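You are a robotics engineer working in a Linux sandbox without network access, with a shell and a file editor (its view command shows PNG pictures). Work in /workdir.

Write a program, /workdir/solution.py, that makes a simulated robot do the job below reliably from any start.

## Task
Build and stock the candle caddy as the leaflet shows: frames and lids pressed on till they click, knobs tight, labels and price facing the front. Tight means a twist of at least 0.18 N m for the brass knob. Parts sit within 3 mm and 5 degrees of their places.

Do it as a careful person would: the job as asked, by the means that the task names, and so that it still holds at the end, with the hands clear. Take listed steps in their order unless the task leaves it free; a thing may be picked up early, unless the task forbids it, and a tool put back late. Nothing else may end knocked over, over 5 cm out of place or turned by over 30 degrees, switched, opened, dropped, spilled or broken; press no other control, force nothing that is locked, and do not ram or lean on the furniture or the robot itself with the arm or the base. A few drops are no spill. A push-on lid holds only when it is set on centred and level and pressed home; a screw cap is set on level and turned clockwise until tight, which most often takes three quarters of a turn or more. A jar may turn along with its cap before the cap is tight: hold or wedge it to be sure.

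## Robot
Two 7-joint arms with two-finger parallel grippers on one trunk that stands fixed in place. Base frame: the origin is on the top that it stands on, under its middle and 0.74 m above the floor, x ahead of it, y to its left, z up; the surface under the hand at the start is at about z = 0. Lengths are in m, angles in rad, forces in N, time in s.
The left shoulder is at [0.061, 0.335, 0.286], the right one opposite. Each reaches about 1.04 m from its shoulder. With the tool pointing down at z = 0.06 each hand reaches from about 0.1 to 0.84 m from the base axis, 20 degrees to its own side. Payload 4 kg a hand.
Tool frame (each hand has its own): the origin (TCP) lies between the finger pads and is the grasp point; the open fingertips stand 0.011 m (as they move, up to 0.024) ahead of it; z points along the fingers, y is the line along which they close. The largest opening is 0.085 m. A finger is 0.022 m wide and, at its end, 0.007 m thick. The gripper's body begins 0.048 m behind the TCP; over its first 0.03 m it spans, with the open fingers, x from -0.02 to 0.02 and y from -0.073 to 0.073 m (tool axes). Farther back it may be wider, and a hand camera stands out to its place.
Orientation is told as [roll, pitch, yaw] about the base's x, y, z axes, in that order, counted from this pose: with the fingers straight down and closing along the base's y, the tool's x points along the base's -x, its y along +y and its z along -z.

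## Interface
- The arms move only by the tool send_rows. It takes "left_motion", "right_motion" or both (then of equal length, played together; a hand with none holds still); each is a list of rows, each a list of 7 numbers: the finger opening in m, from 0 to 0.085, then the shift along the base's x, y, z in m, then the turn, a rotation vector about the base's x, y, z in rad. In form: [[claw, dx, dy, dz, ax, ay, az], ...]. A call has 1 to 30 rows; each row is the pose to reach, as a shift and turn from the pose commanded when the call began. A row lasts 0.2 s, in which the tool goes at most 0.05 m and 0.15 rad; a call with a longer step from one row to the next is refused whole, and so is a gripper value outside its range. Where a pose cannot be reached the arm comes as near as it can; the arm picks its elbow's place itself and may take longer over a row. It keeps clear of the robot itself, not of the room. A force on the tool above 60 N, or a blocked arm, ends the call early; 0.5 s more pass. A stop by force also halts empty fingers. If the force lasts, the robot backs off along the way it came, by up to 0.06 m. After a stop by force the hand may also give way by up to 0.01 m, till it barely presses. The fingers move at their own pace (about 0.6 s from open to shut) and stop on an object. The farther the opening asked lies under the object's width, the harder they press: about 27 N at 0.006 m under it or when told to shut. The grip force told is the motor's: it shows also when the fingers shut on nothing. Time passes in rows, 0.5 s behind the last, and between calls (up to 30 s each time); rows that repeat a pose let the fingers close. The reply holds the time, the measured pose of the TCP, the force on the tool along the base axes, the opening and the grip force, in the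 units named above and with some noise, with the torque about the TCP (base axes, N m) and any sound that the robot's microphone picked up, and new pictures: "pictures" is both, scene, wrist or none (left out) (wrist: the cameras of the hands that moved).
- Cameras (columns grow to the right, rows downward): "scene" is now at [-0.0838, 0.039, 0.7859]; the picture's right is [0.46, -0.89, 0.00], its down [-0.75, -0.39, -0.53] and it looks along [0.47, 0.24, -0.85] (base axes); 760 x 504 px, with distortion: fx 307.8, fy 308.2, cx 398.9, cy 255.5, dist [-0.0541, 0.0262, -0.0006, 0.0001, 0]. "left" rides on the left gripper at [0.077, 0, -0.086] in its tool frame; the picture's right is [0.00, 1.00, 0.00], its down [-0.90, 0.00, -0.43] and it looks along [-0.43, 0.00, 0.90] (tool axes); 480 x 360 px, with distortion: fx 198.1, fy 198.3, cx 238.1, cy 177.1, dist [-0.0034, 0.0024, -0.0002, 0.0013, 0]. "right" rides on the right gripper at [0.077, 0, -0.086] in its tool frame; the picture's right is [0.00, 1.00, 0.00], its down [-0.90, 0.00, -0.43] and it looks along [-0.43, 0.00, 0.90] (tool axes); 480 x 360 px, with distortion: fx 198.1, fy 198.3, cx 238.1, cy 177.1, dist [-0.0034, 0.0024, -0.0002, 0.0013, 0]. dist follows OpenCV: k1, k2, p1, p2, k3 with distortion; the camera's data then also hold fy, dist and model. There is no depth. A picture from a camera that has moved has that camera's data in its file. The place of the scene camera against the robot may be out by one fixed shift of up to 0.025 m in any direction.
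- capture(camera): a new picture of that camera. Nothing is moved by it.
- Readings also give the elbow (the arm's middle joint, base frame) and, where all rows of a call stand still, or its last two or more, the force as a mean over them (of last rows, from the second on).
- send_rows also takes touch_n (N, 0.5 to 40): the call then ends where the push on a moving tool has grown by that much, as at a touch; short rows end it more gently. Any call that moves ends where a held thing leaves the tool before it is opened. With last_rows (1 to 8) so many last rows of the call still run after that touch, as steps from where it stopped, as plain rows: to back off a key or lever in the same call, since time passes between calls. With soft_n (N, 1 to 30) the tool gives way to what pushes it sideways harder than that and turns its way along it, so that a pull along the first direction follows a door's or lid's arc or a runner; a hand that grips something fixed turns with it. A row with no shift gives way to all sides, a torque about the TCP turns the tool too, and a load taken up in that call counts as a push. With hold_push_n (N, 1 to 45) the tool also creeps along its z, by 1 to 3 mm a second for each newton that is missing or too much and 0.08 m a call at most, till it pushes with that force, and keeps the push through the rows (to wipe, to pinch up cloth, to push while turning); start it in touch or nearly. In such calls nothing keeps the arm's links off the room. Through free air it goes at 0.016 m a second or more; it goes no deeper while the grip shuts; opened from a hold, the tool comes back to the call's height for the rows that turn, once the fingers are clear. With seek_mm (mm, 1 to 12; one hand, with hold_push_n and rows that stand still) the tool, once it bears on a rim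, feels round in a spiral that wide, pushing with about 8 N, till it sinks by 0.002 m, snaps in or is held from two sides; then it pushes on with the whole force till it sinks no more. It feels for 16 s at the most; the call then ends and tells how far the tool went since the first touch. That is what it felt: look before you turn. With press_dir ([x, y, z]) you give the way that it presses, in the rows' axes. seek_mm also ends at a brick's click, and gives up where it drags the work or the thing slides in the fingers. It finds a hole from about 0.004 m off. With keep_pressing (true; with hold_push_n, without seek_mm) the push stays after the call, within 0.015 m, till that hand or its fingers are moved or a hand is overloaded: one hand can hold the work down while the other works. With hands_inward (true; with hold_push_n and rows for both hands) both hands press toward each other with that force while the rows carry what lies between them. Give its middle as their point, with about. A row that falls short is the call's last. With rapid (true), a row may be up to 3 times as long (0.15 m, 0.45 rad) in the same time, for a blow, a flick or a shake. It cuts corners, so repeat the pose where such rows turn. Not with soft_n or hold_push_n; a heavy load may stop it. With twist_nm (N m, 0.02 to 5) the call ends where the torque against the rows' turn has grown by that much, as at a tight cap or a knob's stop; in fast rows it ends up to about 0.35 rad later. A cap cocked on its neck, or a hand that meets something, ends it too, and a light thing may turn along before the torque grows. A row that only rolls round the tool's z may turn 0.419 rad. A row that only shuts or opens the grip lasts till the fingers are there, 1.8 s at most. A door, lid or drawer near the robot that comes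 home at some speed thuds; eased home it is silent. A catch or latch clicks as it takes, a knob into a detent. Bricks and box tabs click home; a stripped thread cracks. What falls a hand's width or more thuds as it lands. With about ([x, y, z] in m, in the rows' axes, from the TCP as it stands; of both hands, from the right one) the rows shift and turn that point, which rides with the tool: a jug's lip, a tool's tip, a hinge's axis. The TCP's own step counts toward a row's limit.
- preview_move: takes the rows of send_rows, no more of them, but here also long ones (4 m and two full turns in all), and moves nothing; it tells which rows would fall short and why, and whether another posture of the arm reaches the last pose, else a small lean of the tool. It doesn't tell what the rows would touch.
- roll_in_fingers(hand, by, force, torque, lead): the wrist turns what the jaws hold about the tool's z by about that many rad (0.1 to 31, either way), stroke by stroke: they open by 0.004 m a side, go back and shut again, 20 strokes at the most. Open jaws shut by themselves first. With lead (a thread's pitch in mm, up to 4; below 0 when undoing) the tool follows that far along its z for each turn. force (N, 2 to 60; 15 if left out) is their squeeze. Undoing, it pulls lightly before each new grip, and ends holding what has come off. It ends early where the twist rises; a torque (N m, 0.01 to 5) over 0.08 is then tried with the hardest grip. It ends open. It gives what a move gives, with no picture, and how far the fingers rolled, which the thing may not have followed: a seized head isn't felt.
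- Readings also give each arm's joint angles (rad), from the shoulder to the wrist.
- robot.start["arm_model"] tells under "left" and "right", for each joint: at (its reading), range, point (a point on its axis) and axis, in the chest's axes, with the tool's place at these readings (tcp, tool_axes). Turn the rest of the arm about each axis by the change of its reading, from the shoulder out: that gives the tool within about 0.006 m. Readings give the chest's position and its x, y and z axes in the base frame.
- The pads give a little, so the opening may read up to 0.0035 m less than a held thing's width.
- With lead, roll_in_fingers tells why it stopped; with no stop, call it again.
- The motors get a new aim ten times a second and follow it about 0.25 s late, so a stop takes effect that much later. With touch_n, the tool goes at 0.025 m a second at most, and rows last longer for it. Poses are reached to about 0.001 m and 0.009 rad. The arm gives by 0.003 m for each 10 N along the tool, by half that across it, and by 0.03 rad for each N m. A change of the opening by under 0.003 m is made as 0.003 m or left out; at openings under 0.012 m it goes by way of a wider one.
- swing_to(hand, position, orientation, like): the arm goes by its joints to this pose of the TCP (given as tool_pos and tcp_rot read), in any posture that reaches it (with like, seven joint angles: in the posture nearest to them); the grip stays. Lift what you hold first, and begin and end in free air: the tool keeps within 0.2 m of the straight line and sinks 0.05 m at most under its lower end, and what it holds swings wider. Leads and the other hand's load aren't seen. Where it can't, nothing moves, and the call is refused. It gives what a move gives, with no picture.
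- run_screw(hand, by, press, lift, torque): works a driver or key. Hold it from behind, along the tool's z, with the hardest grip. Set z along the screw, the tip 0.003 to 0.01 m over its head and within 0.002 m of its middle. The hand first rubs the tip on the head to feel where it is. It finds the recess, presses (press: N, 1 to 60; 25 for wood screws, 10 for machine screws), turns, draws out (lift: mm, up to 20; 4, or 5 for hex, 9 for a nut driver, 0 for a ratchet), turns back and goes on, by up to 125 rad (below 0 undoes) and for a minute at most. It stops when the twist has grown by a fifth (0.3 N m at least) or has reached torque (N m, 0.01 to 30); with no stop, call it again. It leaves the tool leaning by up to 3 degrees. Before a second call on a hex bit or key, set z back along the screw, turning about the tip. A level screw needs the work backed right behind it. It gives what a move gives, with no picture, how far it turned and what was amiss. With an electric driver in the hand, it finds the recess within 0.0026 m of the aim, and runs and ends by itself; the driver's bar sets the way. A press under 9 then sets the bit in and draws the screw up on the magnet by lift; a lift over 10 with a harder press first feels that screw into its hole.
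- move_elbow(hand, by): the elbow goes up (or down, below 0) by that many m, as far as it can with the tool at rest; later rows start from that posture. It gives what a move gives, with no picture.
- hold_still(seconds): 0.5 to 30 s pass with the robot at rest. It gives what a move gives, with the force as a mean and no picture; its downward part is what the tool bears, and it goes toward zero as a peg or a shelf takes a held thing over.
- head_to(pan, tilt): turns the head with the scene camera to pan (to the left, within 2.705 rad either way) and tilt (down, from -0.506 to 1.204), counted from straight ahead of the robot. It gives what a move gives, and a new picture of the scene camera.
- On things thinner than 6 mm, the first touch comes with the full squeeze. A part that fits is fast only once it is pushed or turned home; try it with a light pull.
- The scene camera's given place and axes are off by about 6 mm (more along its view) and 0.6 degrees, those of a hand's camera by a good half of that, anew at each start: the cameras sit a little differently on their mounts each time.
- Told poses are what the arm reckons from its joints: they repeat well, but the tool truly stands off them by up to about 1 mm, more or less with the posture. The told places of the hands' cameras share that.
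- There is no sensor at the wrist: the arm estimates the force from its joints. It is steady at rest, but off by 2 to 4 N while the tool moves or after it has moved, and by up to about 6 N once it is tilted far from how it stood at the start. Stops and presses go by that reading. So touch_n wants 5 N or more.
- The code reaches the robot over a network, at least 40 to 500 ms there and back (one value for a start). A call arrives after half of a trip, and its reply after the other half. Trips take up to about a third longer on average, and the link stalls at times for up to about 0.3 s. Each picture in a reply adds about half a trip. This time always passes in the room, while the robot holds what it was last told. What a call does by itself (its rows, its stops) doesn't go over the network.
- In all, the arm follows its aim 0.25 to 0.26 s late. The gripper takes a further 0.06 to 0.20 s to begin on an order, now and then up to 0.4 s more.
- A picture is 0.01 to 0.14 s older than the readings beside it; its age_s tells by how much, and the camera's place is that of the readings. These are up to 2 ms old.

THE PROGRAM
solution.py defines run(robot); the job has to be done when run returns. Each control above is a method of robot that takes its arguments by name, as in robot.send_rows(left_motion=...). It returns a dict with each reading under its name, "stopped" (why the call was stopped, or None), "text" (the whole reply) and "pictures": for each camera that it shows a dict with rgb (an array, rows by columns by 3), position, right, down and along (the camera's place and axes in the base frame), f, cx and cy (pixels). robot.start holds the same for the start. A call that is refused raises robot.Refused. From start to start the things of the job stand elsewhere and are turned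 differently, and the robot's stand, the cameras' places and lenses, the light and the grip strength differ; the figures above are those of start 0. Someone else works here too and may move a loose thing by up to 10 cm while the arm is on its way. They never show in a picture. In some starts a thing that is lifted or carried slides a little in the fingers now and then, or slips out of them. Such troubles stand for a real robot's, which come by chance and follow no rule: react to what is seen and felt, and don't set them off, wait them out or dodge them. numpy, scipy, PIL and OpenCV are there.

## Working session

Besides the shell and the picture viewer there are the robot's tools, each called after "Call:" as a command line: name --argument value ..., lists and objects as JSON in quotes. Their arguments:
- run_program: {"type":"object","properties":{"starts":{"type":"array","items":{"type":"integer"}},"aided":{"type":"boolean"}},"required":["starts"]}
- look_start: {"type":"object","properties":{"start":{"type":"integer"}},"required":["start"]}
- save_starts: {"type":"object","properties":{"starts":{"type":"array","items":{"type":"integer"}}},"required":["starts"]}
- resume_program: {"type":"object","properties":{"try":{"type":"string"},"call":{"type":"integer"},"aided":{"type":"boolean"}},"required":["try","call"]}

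Start 0 reads:
t: 0.0
left_tool_pos: [0.4344, 0.4516, 0.258]
left_tcp_rot: [0.0, 0.001, 0.002]
left_wrist_force: [0.0, 0.0, 0.0]
left_moment: [0.0, 0.0, 0.0]
left_finger_gap: 0.0852
left_grip_force: 0.1
left_joint angles: [0.152, 0.276, 0.606, 1.744, -0.168, 1.178, -2.642]
left_elbow: [0.1779, 0.3189, 0.6898]
right_tool_pos: [0.3729, 0.0499, 0.3005]
right_tcp_rot: [0.0, 0.0, 0.0]
right_wrist_force: [0.0, 0.0, 0.0]
right_moment: [0.0, 0.0, 0.0]
right_finger_gap: 0.0852
right_grip_force: 0.1
right_joint angles: [0.885, 0.449, 0.01, 1.299, -0.005, 1.395, 2.267]
right_elbow: [0.1799, -0.1917, 0.6651]
chest position: [-0.0, -0.0, 0.2858]
chest axes: [[1.0, 0.0, 0.0], [0.0, 1.0, 0.0], [0.0, 0.0, 1.0]]
head pan, tilt: [0.475, 1.009]
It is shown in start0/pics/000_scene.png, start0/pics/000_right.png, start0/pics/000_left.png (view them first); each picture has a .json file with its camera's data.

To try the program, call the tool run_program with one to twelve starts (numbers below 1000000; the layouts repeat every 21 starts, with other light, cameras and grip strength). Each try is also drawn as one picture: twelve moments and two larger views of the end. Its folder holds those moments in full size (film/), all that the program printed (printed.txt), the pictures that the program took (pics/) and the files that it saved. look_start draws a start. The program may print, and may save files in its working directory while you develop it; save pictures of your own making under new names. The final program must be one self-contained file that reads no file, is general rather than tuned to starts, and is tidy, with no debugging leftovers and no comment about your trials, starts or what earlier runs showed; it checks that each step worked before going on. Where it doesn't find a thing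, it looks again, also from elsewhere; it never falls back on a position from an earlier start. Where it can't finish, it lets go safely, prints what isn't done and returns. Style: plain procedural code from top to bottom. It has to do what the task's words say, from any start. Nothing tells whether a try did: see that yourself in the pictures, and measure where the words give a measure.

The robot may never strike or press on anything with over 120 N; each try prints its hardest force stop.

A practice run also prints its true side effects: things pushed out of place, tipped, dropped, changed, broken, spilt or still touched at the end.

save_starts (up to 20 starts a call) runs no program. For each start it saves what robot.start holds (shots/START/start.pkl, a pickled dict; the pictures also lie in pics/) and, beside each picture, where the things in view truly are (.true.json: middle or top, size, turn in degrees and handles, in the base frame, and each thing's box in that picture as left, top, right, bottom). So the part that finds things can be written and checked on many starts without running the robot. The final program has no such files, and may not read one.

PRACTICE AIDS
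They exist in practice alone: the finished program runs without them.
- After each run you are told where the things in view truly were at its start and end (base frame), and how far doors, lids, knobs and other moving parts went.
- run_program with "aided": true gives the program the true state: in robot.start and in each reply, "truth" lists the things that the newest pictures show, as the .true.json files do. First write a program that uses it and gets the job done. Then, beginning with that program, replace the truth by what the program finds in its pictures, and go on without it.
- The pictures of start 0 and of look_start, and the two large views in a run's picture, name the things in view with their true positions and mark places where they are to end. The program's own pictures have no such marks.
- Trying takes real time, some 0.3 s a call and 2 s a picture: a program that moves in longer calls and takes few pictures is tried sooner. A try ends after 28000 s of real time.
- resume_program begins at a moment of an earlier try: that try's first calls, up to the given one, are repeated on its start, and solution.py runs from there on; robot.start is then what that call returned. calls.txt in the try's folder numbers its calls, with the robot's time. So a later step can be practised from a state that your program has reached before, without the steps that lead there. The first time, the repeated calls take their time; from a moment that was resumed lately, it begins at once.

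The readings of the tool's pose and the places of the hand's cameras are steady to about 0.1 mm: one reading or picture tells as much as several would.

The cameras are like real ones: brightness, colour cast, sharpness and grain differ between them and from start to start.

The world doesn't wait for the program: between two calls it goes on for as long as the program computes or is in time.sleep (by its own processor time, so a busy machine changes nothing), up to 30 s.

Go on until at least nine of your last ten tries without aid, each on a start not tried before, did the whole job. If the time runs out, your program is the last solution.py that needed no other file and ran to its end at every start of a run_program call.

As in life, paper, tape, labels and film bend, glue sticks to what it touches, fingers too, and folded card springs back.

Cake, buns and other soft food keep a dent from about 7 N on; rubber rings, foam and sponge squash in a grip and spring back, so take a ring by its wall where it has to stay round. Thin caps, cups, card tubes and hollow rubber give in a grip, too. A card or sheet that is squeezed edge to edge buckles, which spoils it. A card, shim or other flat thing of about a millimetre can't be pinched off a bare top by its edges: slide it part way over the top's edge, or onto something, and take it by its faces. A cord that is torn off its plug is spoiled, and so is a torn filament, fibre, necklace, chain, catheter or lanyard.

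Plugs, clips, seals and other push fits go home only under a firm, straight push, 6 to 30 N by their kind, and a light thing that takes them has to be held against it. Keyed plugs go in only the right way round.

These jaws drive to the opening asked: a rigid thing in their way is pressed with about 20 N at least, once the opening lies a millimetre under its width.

```bash
cd /workdir; ls -laR . | head -50; cat start0/pics/*.json
```

```text
.:
total 16
drwxr-xr-x  4 agent agent 4096 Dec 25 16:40 .
drwxr-xr-x 22 root  root  4096 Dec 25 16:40 ..
drwxr-xr-x  2 agent agent 4096 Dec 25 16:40 pics
drwxr-xr-x  3 agent agent 4096 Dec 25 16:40 start0

./pics:
total 8
drwxr-xr-x 2 agent agent 4096 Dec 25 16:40 .
drwxr-xr-x 4 agent agent 4096 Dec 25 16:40 ..

./start0:
total 12
drwxr-xr-x 3 agent agent 4096 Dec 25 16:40 .
drwxr-xr-x 4 agent agent 4096 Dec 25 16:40 ..
drwxr-xr-x 2 agent agent 4096 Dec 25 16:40 pics

./start0/pics:
total 1168
drwxr-xr-x 2 agent agent   4096 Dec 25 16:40 .
drwxr-xr-x 3 agent agent   4096 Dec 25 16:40 ..
-rw-r--r-- 1 agent agent    276 Jan  1  1970 000_left.json
-rw-r--r-- 1 agent agent 271120 Jan  1  1970 000_left.png
-rw-r--r-- 1 agent agent    274 Jan  1  1970 000_right.json
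-rw-r--r-- 1 agent agent 254996 Jan  1  1970 000_right.png
-rw-r--r-- 1 agent agent    276 Jan  1  1970 000_scene.json
-rw-r--r-- 1 agent agent 639835 Jan  1  1970 000_scene.png
{"position": [0.3573, 0.4516, 0.3446], "right": [-0.0026, 1.0, -0.0019], "down": [0.9034, 0.0032, 0.4288], "along": [0.4288, -0.0006, -0.9034], "f": 198.1, "cx": 238.1, "cy": 177.1, "fy": 198.3, "dist": [-0.0034, 0.0024, -0.0002, 0.0013, 0], "model": "radial", "age_s": 0.107}{"position": [0.2954, 0.0492, 0.3867], "right": [-0.001, 1.0, -0.0006], "down": [0.9029, 0.0011, 0.4298], "along": [0.4298, -0.0001, -0.9029], "f": 198.1, "cx": 238.1, "cy": 177.1, "fy": 198.3, "dist": [-0.0034, 0.0024, -0.0002, 0.0013, 0], "model": "radial", "age_s": 0.11}{"position": [-0.0838, 0.039, 0.7859], "right": [0.4565, -0.8897, 0.0], "down": [-0.7527, -0.3863, -0.5331], "along": [0.4743, 0.2434, -0.846], "f": 307.8, "cx": 398.9, "cy": 255.5, "fy": 308.2, "dist": [-0.0541, 0.0262, -0.0006, 0.0001, 0], "model": "radial", "age_s": 0.115}
```

View /workdir/start0/pics/000_scene.png

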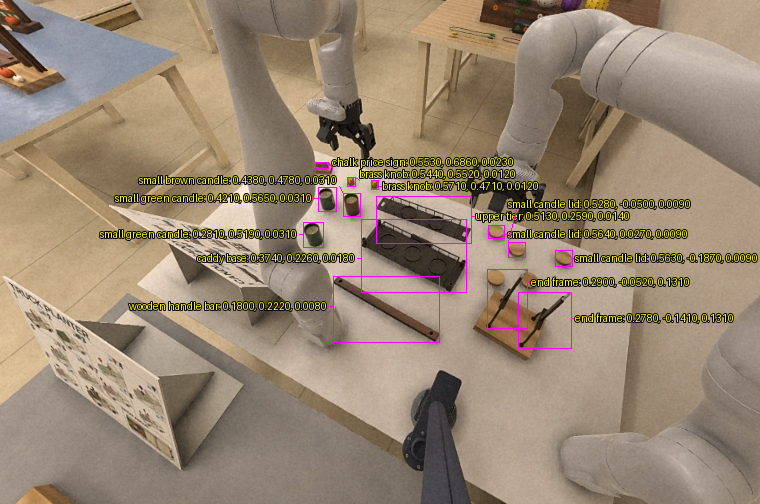

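View /workdir/start0/pics/000_right.png

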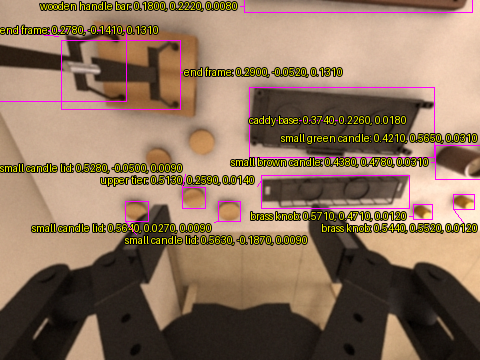

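View /workdir/start0/pics/000_left.png

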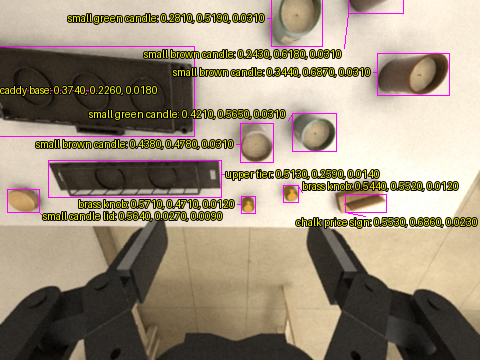

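Call:
save_starts --starts '[0,1,2,3,4,5,6,7,8,9,10,11,12,13,14,15,16,17,18,19]'

```text
shots/0: start.pkl, pics/000_scene.true.json, pics/000_right.true.json, pics/000_left.true.json
shots/1: start.pkl, pics/000_scene.true.json, pics/000_right.true.json, pics/000_left.true.json
shots/2: start.pkl, pics/000_scene.true.json, pics/000_right.true.json, pics/000_left.true.json
shots/3: start.pkl, pics/000_scene.true.json, pics/000_right.true.json, pics/000_left.true.json
shots/4: start.pkl, pics/000_scene.true.json, pics/000_right.true.json, pics/000_left.true.json
shots/5: start.pkl, pics/000_scene.true.json, pics/000_right.true.json, pics/000_left.true.json
shots/6: start.pkl, pics/000_scene.true.json, pics/000_right.true.json, pics/000_left.true.json
shots/7: start.pkl, pics/000_scene.true.json, pics/000_right.true.json, pics/000_left.true.json
shots/8: start.pkl, pics/000_scene.true.json, pics/000_right.true.json, pics/000_left.true.json
shots/9: start.pkl, pics/000_scene.true.json, pics/000_right.true.json, pics/000_left.true.json
shots/10: start.pkl, pics/000_scene.true.json, pics/000_right.true.json, pics/000_left.true.json
shots/11: start.pkl, pics/000_scene.true.json, pics/000_right.true.json, pics/000_left.true.json
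shots/12: start.pkl, pics/000_scene.true.json, pics/000_right.true.json, pics/000_left.true.json
shots/13: start.pkl, pics/000_scene.true.json, pics/000_right.true.json, pics/000_left.true.json
shots/14: start.pkl, pics/000_scene.true.json, pics/000_right.true.json, pics/000_left.true.json
shots/15: start.pkl, pics/000_scene.true.json, pics/000_right.true.json, pics/000_left.true.json
shots/16: start.pkl, pics/000_scene.true.json, pics/000_right.true.json, pics/000_left.true.json
shots/17: start.pkl, pics/000_scene.true.json, pics/000_right.true.json, pics/000_left.true.json
shots/18: start.pkl, pics/000_scene.true.json, pics/000_right.true.json, pics/000_left.true.json
shots/19: start.pkl, pics/000_scene.true.json, pics/000_right.true.json, pics/000_left.true.json
```

Call:
look_start --start 1

```text
t: 0.0
left_tool_pos: [0.3747, 0.4905, 0.3289]
left_tcp_rot: [0.0, 0.0, 0.0]
left_wrist_force: [0.0, 0.0, 0.0]
left_moment: [0.0, 0.0, 0.0]
left_finger_gap: 0.0852
left_grip_force: 0.0
left_joint angles: [-0.119, 0.106, 0.401, 1.682, -0.042, 1.363, -2.615]
left_elbow: [0.1061, 0.3411, 0.704]
right_tool_pos: [0.3723, 0.0522, 0.3076]
right_tcp_rot: [0.001, 0.002, 0.0]
right_wrist_force: [0.0, 0.0, 0.0]
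right_moment: [0.0, 0.0, 0.0]
right_finger_gap: 0.0852
right_grip_force: 0.0
right_joint angles: [0.913, 0.447, 0.052, 1.276, -0.024, 1.417, 2.279]
right_elbow: [0.1759, -0.1892, 0.6649]
chest position: [0.0, 0.0001, 0.2858]
chest axes: [[1.0, 0.0, 0.0], [0.0, 1.0, 0.0], [0.0, 0.0, 1.0]]
head pan, tilt: [0.485, 1.082]
pictures: runs/002_start1/pics/000_scene.png, runs/002_start1/pics/000_right.png, runs/002_start1/pics/000_left.png
```

```bash
cd /workdir; ls shots/0 shots/0/pics; python3 -c "
import json
for c in ['scene','left','right']:
    d=json.load(open(f'shots/0/pics/000_{c}.true.json'))
    print(c)
    if isinstance(d,dict):
        for k,v in d.items():
            if isinstance(v,list):
                for x in v: print(' ',x)
            else: print(k,v)
    else:
        for x in d: print(' ',x)
"; python3 -c "
import pickle
d=pickle.load(open('shots/0/start.pkl','rb'))
for k,v in d.items():
    if k!='pictures': print(k,v)
print({k:list(v.keys()) for k,v in d['pictures'].items()})
"; nproc; free -g; python3 -V; pip list 2>/dev/null
```

```text
shots/0:
pics
start.pkl

shots/0/pics:
000_left.json
000_left.png
000_left.true.json
000_right.json
000_right.png
000_right.true.json
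000_scene.json
000_scene.png
000_scene.true.json
scene
time_s 0.0
  {'name': 'caddy base', 'centre': [0.374, 0.226, 0.018], 'size': [0.304, 0.114, 0.036], 'yaw': 86.0, 'tilt': 0, 'foot_top_z': [0.0, 0.036], 'box': [361, 219, 466, 292]}
  {'name': 'upper tier', 'centre': [0.513, 0.259, 0.014], 'size': [0.316, 0.06, 0.027], 'yaw': 91.0, 'tilt': 0, 'foot_top_z': [0.0, 0.027], 'box': [376, 196, 471, 243]}
  {'name': 'wooden handle bar', 'centre': [0.18, 0.222, 0.008], 'size': [0.326, 0.022, 0.016], 'yaw': -94.0, 'tilt': 0, 'foot_top_z': [0.0, 0.016], 'box': [333, 276, 439, 342]}
  {'name': 'small brown candle', 'centre': [0.438, 0.478, 0.031], 'size': [0.047, 0.047, 0.062], 'yaw': 98.0, 'tilt': 0, 'foot_top_z': [0.0, 0.062], 'box': [343, 193, 360, 216]}
  {'name': 'small green candle', 'centre': [0.421, 0.565, 0.031], 'size': [0.047, 0.047, 0.062], 'yaw': 43.0, 'tilt': 0, 'foot_top_z': [0.0, 0.062], 'box': [318, 187, 336, 211]}
  {'name': 'small brown candle', 'centre': [0.344, 0.687, 0.031], 'size': [0.047, 0.047, 0.062], 'yaw': 103.0, 'tilt': 0, 'foot_top_z': [0.0, 0.062]}
  {'name': 'small green candle', 'centre': [0.281, 0.519, 0.031], 'size': [0.047, 0.047, 0.062], 'yaw': 104.0, 'tilt': 0, 'foot_top_z': [0.0, 0.062], 'box': [303, 222, 323, 247]}
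  {'name': 'small brown candle', 'centre': [0.243, 0.618, 0.031], 'size': [0.047, 0.047, 0.062], 'yaw': 174.0, 'tilt': 0, 'foot_top_z': [0.0, 0.062]}
  {'name': 'chalk price sign', 'centre': [0.553, 0.686, 0.023], 'size': [0.06, 0.004, 0.034], 'yaw': 111.0, 'tilt': 0, 'foot_top_z': [0.006, 0.04], 'box': [315, 162, 328, 168]}
  {'name': 'end frame', 'centre': [0.278, -0.141, 0.131], 'size': [0.012, 0.096, 0.25], 'yaw': 82.0, 'tilt': 0, 'foot_top_z': [0.006, 0.256], 'box': [518, 292, 571, 348]}
  {'name': 'brass knob', 'centre': [0.571, 0.471, 0.012], 'size': [0.026, 0.026, 0.024], 'yaw': 115.0, 'tilt': 0, 'foot_top_z': [0.0, 0.024], 'box': [371, 180, 378, 189]}
  {'name': 'end frame', 'centre': [0.29, -0.052, 0.131], 'size': [0.012, 0.096, 0.25], 'yaw': 82.0, 'tilt': 0, 'foot_top_z': [0.006, 0.256], 'box': [487, 269, 527, 328]}
  {'name': 'brass knob', 'centre': [0.544, 0.552, 0.012], 'size': [0.026, 0.026, 0.024], 'yaw': 101.0, 'tilt': 0, 'foot_top_z': [0.0, 0.024], 'box': [347, 177, 355, 186]}
  {'name': 'small candle lid', 'centre': [0.564, 0.027, 0.009], 'size': [0.049, 0.049, 0.017], 'yaw': 107.0, 'tilt': 0, 'foot_top_z': [0.0, 0.017], 'box': [488, 225, 504, 238]}
  {'name': 'small candle lid', 'centre': [0.528, -0.05, 0.009], 'size': [0.049, 0.049, 0.017], 'yaw': 111.0, 'tilt': 0, 'foot_top_z': [0.0, 0.017], 'box': [508, 242, 525, 257]}
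  {'name': 'small candle lid', 'centre': [0.563, -0.187, 0.009], 'size': [0.049, 0.049, 0.017], 'yaw': 86.0, 'tilt': 0, 'foot_top_z': [0.0, 0.017], 'box': [555, 250, 572, 266]}
left
time_s 0.0
  {'name': 'caddy base', 'centre': [0.374, 0.226, 0.018], 'size': [0.304, 0.114, 0.036], 'yaw': 86.0, 'tilt': 0, 'foot_top_z': [0.0, 0.036], 'box': [-9, 46, 194, 136]}
  {'name': 'upper tier', 'centre': [0.513, 0.259, 0.014], 'size': [0.316, 0.06, 0.027], 'yaw': 91.0, 'tilt': 0, 'foot_top_z': [0.0, 0.027], 'box': [48, 160, 221, 197]}
  {'name': 'wooden handle bar', 'centre': [0.18, 0.222, 0.008], 'size': [0.326, 0.022, 0.016], 'yaw': -94.0, 'tilt': 0, 'foot_top_z': [0.0, 0.016]}
  {'name': 'small brown candle', 'centre': [0.438, 0.478, 0.031], 'size': [0.047, 0.047, 0.062], 'yaw': 98.0, 'tilt': 0, 'foot_top_z': [0.0, 0.062], 'box': [240, 123, 273, 162]}
  {'name': 'small green candle', 'centre': [0.421, 0.565, 0.031], 'size': [0.047, 0.047, 0.062], 'yaw': 43.0, 'tilt': 0, 'foot_top_z': [0.0, 0.062], 'box': [292, 113, 336, 151]}
  {'name': 'small brown candle', 'centre': [0.344, 0.687, 0.031], 'size': [0.047, 0.047, 0.062], 'yaw': 103.0, 'tilt': 0, 'foot_top_z': [0.0, 0.062], 'box': [377, 53, 449, 95]}
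  {'name': 'small green candle', 'centre': [0.281, 0.519, 0.031], 'size': [0.047, 0.047, 0.062], 'yaw': 104.0, 'tilt': 0, 'foot_top_z': [0.0, 0.062], 'box': [271, -8, 322, 46]}
  {'name': 'small brown candle', 'centre': [0.243, 0.618, 0.031], 'size': [0.047, 0.047, 0.062], 'yaw': 174.0, 'tilt': 0, 'foot_top_z': [0.0, 0.062], 'box': [348, -9, 403, 13]}
  {'name': 'chalk price sign', 'centre': [0.553, 0.686, 0.023], 'size': [0.06, 0.004, 0.034], 'yaw': 111.0, 'tilt': 0, 'foot_top_z': [0.006, 0.04], 'box': [345, 194, 386, 212]}
  {'name': 'end frame', 'centre': [0.278, -0.141, 0.131], 'size': [0.012, 0.096, 0.25], 'yaw': 82.0, 'tilt': 0, 'foot_top_z': [0.006, 0.256]}
  {'name': 'brass knob', 'centre': [0.571, 0.471, 0.012], 'size': [0.026, 0.026, 0.024], 'yaw': 115.0, 'tilt': 0, 'foot_top_z': [0.0, 0.024], 'box': [241, 196, 255, 213]}
  {'name': 'end frame', 'centre': [0.29, -0.052, 0.131], 'size': [0.012, 0.096, 0.25], 'yaw': 82.0, 'tilt': 0, 'foot_top_z': [0.006, 0.256]}
  {'name': 'brass knob', 'centre': [0.544, 0.552, 0.012], 'size': [0.026, 0.026, 0.024], 'yaw': 101.0, 'tilt': 0, 'foot_top_z': [0.0, 0.024], 'box': [283, 185, 298, 202]}
  {'name': 'small candle lid', 'centre': [0.564, 0.027, 0.009], 'size': [0.049, 0.049, 0.017], 'yaw': 107.0, 'tilt': 0, 'foot_top_z': [0.0, 0.017], 'box': [7, 189, 39, 212]}
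  {'name': 'small candle lid', 'centre': [0.528, -0.05, 0.009], 'size': [0.049, 0.049, 0.017], 'yaw': 111.0, 'tilt': 0, 'foot_top_z': [0.0, 0.017]}
  {'name': 'small candle lid', 'centre': [0.563, -0.187, 0.009], 'size': [0.049, 0.049, 0.017], 'yaw': 86.0, 'tilt': 0, 'foot_top_z': [0.0, 0.017]}
right
time_s 0.0
  {'name': 'caddy base', 'centre': [0.374, 0.226, 0.018], 'size': [0.304, 0.114, 0.036], 'yaw': 86.0, 'tilt': 0, 'foot_top_z': [0.0, 0.036], 'box': [249, 87, 434, 157]}
  {'name': 'upper tier', 'centre': [0.513, 0.259, 0.014], 'size': [0.316, 0.06, 0.027], 'yaw': 91.0, 'tilt': 0, 'foot_top_z': [0.0, 0.027], 'box': [261, 175, 409, 208]}
  {'name': 'wooden handle bar', 'centre': [0.18, 0.222, 0.008], 'size': [0.326, 0.022, 0.016], 'yaw': -94.0, 'tilt': 0, 'foot_top_z': [0.0, 0.016], 'box': [244, -10, 472, 12]}
  {'name': 'small brown candle', 'centre': [0.438, 0.478, 0.031], 'size': [0.047, 0.047, 0.062], 'yaw': 98.0, 'tilt': 0, 'foot_top_z': [0.0, 0.062], 'box': [435, 145, 487, 179]}
  {'name': 'small green candle', 'centre': [0.421, 0.565, 0.031], 'size': [0.047, 0.047, 0.062], 'yaw': 43.0, 'tilt': 0, 'foot_top_z': [0.0, 0.062], 'box': [482, 143, 487, 154]}
  {'name': 'small brown candle', 'centre': [0.344, 0.687, 0.031], 'size': [0.047, 0.047, 0.062], 'yaw': 103.0, 'tilt': 0, 'foot_top_z': [0.0, 0.062]}
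  {'name': 'small green candle', 'centre': [0.281, 0.519, 0.031], 'size': [0.047, 0.047, 0.062], 'yaw': 104.0, 'tilt': 0, 'foot_top_z': [0.0, 0.062]}
  {'name': 'small brown candle', 'centre': [0.243, 0.618, 0.031], 'size': [0.047, 0.047, 0.062], 'yaw': 174.0, 'tilt': 0, 'foot_top_z': [0.0, 0.062]}
  {'name': 'chalk price sign', 'centre': [0.553, 0.686, 0.023], 'size': [0.06, 0.004, 0.034], 'yaw': 111.0, 'tilt': 0, 'foot_top_z': [0.006, 0.04]}
  {'name': 'end frame', 'centre': [0.278, -0.141, 0.131], 'size': [0.012, 0.096, 0.25], 'yaw': 82.0, 'tilt': 0, 'foot_top_z': [0.006, 0.256], 'box': [-9, 30, 126, 101]}
  {'name': 'brass knob', 'centre': [0.571, 0.471, 0.012], 'size': [0.026, 0.026, 0.024], 'yaw': 115.0, 'tilt': 0, 'foot_top_z': [0.0, 0.024], 'box': [413, 204, 432, 219]}
  {'name': 'end frame', 'centre': [0.29, -0.052, 0.131], 'size': [0.012, 0.096, 0.25], 'yaw': 82.0, 'tilt': 0, 'foot_top_z': [0.006, 0.256], 'box': [61, 40, 180, 109]}
  {'name': 'brass knob', 'centre': [0.544, 0.552, 0.012], 'size': [0.026, 0.026, 0.024], 'yaw': 101.0, 'tilt': 0, 'foot_top_z': [0.0, 0.024], 'box': [453, 194, 474, 209]}
  {'name': 'small candle lid', 'centre': [0.564, 0.027, 0.009], 'size': [0.049, 0.049, 0.017], 'yaw': 107.0, 'tilt': 0, 'foot_top_z': [0.0, 0.017], 'box': [218, 201, 240, 221]}
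  {'name': 'small candle lid', 'centre': [0.528, -0.05, 0.009], 'size': [0.049, 0.049, 0.017], 'yaw': 111.0, 'tilt': 0, 'foot_top_z': [0.0, 0.017], 'box': [182, 187, 205, 208]}
  {'name': 'small candle lid', 'centre': [0.563, -0.187, 0.009], 'size': [0.049, 0.049, 0.017], 'yaw': 86.0, 'tilt': 0, 'foot_top_z': [0.0, 0.017], 'box': [125, 201, 148, 221]}
stopped None
text t: 0.0
left_tool_pos: [0.4344, 0.4516, 0.258]
left_tcp_rot: [0.0, 0.001, 0.002]
left_wrist_force: [0.0, 0.0, 0.0]
left_moment: [0.0, 0.0, 0.0]
left_finger_gap: 0.0852
left_grip_force: 0.1
left_joint angles: [0.152, 0.276, 0.606, 1.744, -0.168, 1.178, -2.642]
left_elbow: [0.1779, 0.3189, 0.6898]
right_tool_pos: [0.3729, 0.0499, 0.3005]
right_tcp_rot: [0.0, 0.0, 0.0]
right_wrist_force: [0.0, 0.0, 0.0]
right_moment: [0.0, 0.0, 0.0]
right_finger_gap: 0.0852
right_grip_force: 0.1
right_joint angles: [0.885, 0.449, 0.01, 1.299, -0.005, 1.395, 2.267]
right_elbow: [0.1799, -0.1917, 0.6651]
chest position: [-0.0, -0.0, 0.2858]
chest axes: [[1.0, 0.0, 0.0], [0.0, 1.0, 0.0], [0.0, 0.0, 1.0]]
head pan, tilt: [0.475, 1.009]
t 0.0
left_tool_pos [0.4344, 0.4516, 0.258]
left_tcp_rot [0.0, 0.001, 0.002]
left_wrist_force [0.0, 0.0, 0.0]
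left_moment [0.0, 0.0, 0.0]
left_finger_gap 0.0852
left_grip_force 0.1
left_joint angles [0.152, 0.276, 0.606, 1.744, -0.168, 1.178, -2.642]
left_elbow [0.1779, 0.3189, 0.6898]
right_tool_pos [0.3729, 0.0499, 0.3005]
right_tcp_rot [0.0, 0.0, 0.0]
right_wrist_force [0.0, 0.0, 0.0]
right_moment [0.0, 0.0, 0.0]
right_finger_gap 0.0852
right_grip_force 0.1
right_joint angles [0.885, 0.449, 0.01, 1.299, -0.005, 1.395, 2.267]
right_elbow [0.1799, -0.1917, 0.6651]
chest position [-0.0, -0.0, 0.2858]
chest axes [[1.0, 0.0, 0.0], [0.0, 1.0, 0.0], [0.0, 0.0, 1.0]]
head pan, tilt [0.475, 1.009]
arm_model {'left': {'at': [0.15237, 0.27559, 0.60545, 1.74289, -0.1679, 1.17722, -2.64243], 'range': [[-3.05433, 3.05433], [-2.19911, 2.19911], [-3.05433, 3.05433], [0.03491, 2.53073], [-3.05433, 3.05433], [-2.04204, 2.04204], [-3.05433, 3.05433]], 'point': [[0.06, 0.33, -0.1283], [0.0608, 0.3353, 0.0], [0.1184, 0.3329, 0.2025], [0.1776, 0.3185, 0.4039], [0.349, 0.4052, 0.3227], [0.4348, 0.4519, 0.2819], [0.4346, 0.4517, 0.1144]], 'axis': [[0.0, 0.0, -1.0], [0.1517, 0.9884, 0.0], [0.2689, -0.0413, 0.9623], [-0.4166, 0.8958, 0.1548], [0.8096, 0.443, -0.3851], [-0.4798, 0.8774, 0.0005], [-0.0018, -0.0004, -1.0]], 'slides': [False, False, False, False, False, False, False], 'tcp': [0.4343, 0.4517, -0.0276], 'tool_axes': [[-1.0, -0.0013, 0.0018], [-0.0013, 1.0, -0.0004], [-0.0018, -0.0004, -1.0]]}, 'right': {'at': [0.88506, 0.44838, 0.01065, 1.29765, -0.00559, 1.39539, 2.26666], 'range': [[-3.05433, 3.05433], [-2.19911, 2.19911], [-3.05433, 3.05433], [0.03491, 2.53073], [-3.05433, 3.05433], [-2.04204, 2.04204], [-3.05433, 3.05433]], 'point': [[0.06, -0.33, -0.1283], [0.0642, -0.3334, 0.0], [0.1268, -0.2669, 0.1896], [0.1797, -0.1922, 0.3792], [0.3064, -0.0306, 0.3428], [0.3731, 0.0495, 0.3244],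 [0.3729, 0.0498, 0.1569]], 'axis': [[0.0, 0.0, 1.0], [-0.774, 0.6332, 0.0], [-0.2745, -0.3355, -0.9012], [-0.7678, 0.6406, -0.0046], [-0.6314, -0.7556, 0.1743], [-0.7672, 0.6414, 0.0008], [0.0005, -0.0007, 1.0]], 'slides': [False, False, False, False, False, False, False], 'tcp': [0.3729, 0.0499, 0.0149], 'tool_axes': [[-1.0, 0.0004, 0.0005], [0.0004, 1.0, 0.0007], [-0.0005, 0.0007, -1.0]]}}
{'scene': ['position', 'right', 'down', 'along', 'f', 'cx', 'cy', 'fy', 'dist', 'model', 'age_s', 'rgb'], 'right': ['position', 'right', 'down', 'along', 'f', 'cx', 'cy', 'fy', 'dist', 'model', 'age_s', 'rgb'], 'left': ['position', 'right', 'down', 'along', 'f', 'cx', 'cy', 'fy', 'dist', 'model', 'age_s', 'rgb']}
2
               total        used        free      shared  buff/cache   available
Mem:               3           0           3           0           0           3
Swap:              0           0           0
Python 3.13.15
```

View /workdir/runs/002_start1/pics/000_scene.png

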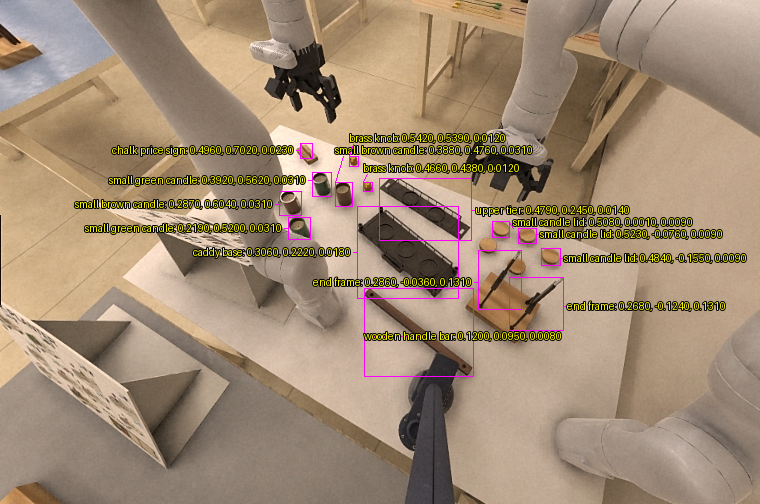

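```bash
cd /workdir; mkdir -p tmp; python3 -c "
import cv2
im=cv2.imread('shots/0/pics/000_scene.png')
cv2.imwrite('tmp/a.png',cv2.resize(im,None,fx=2,fy=2,interpolation=cv2.INTER_CUBIC))
ims=[cv2.imread(f'shots/{i}/pics/000_scene.png') for i in range(2,8)]
import numpy as np
cv2.imwrite('tmp/b.png',np.vstack([np.hstack(ims[0:2]),np.hstack(ims[2:4]),np.hstack(ims[4:6])]))
"; python3 -c "import numpy,scipy,cv2,PIL;print(numpy.__version__,scipy.__version__,cv2.__version__,PIL.__version__)"
```

```text
2.3.5 1.16.1 4.12.0 12.3.0
```

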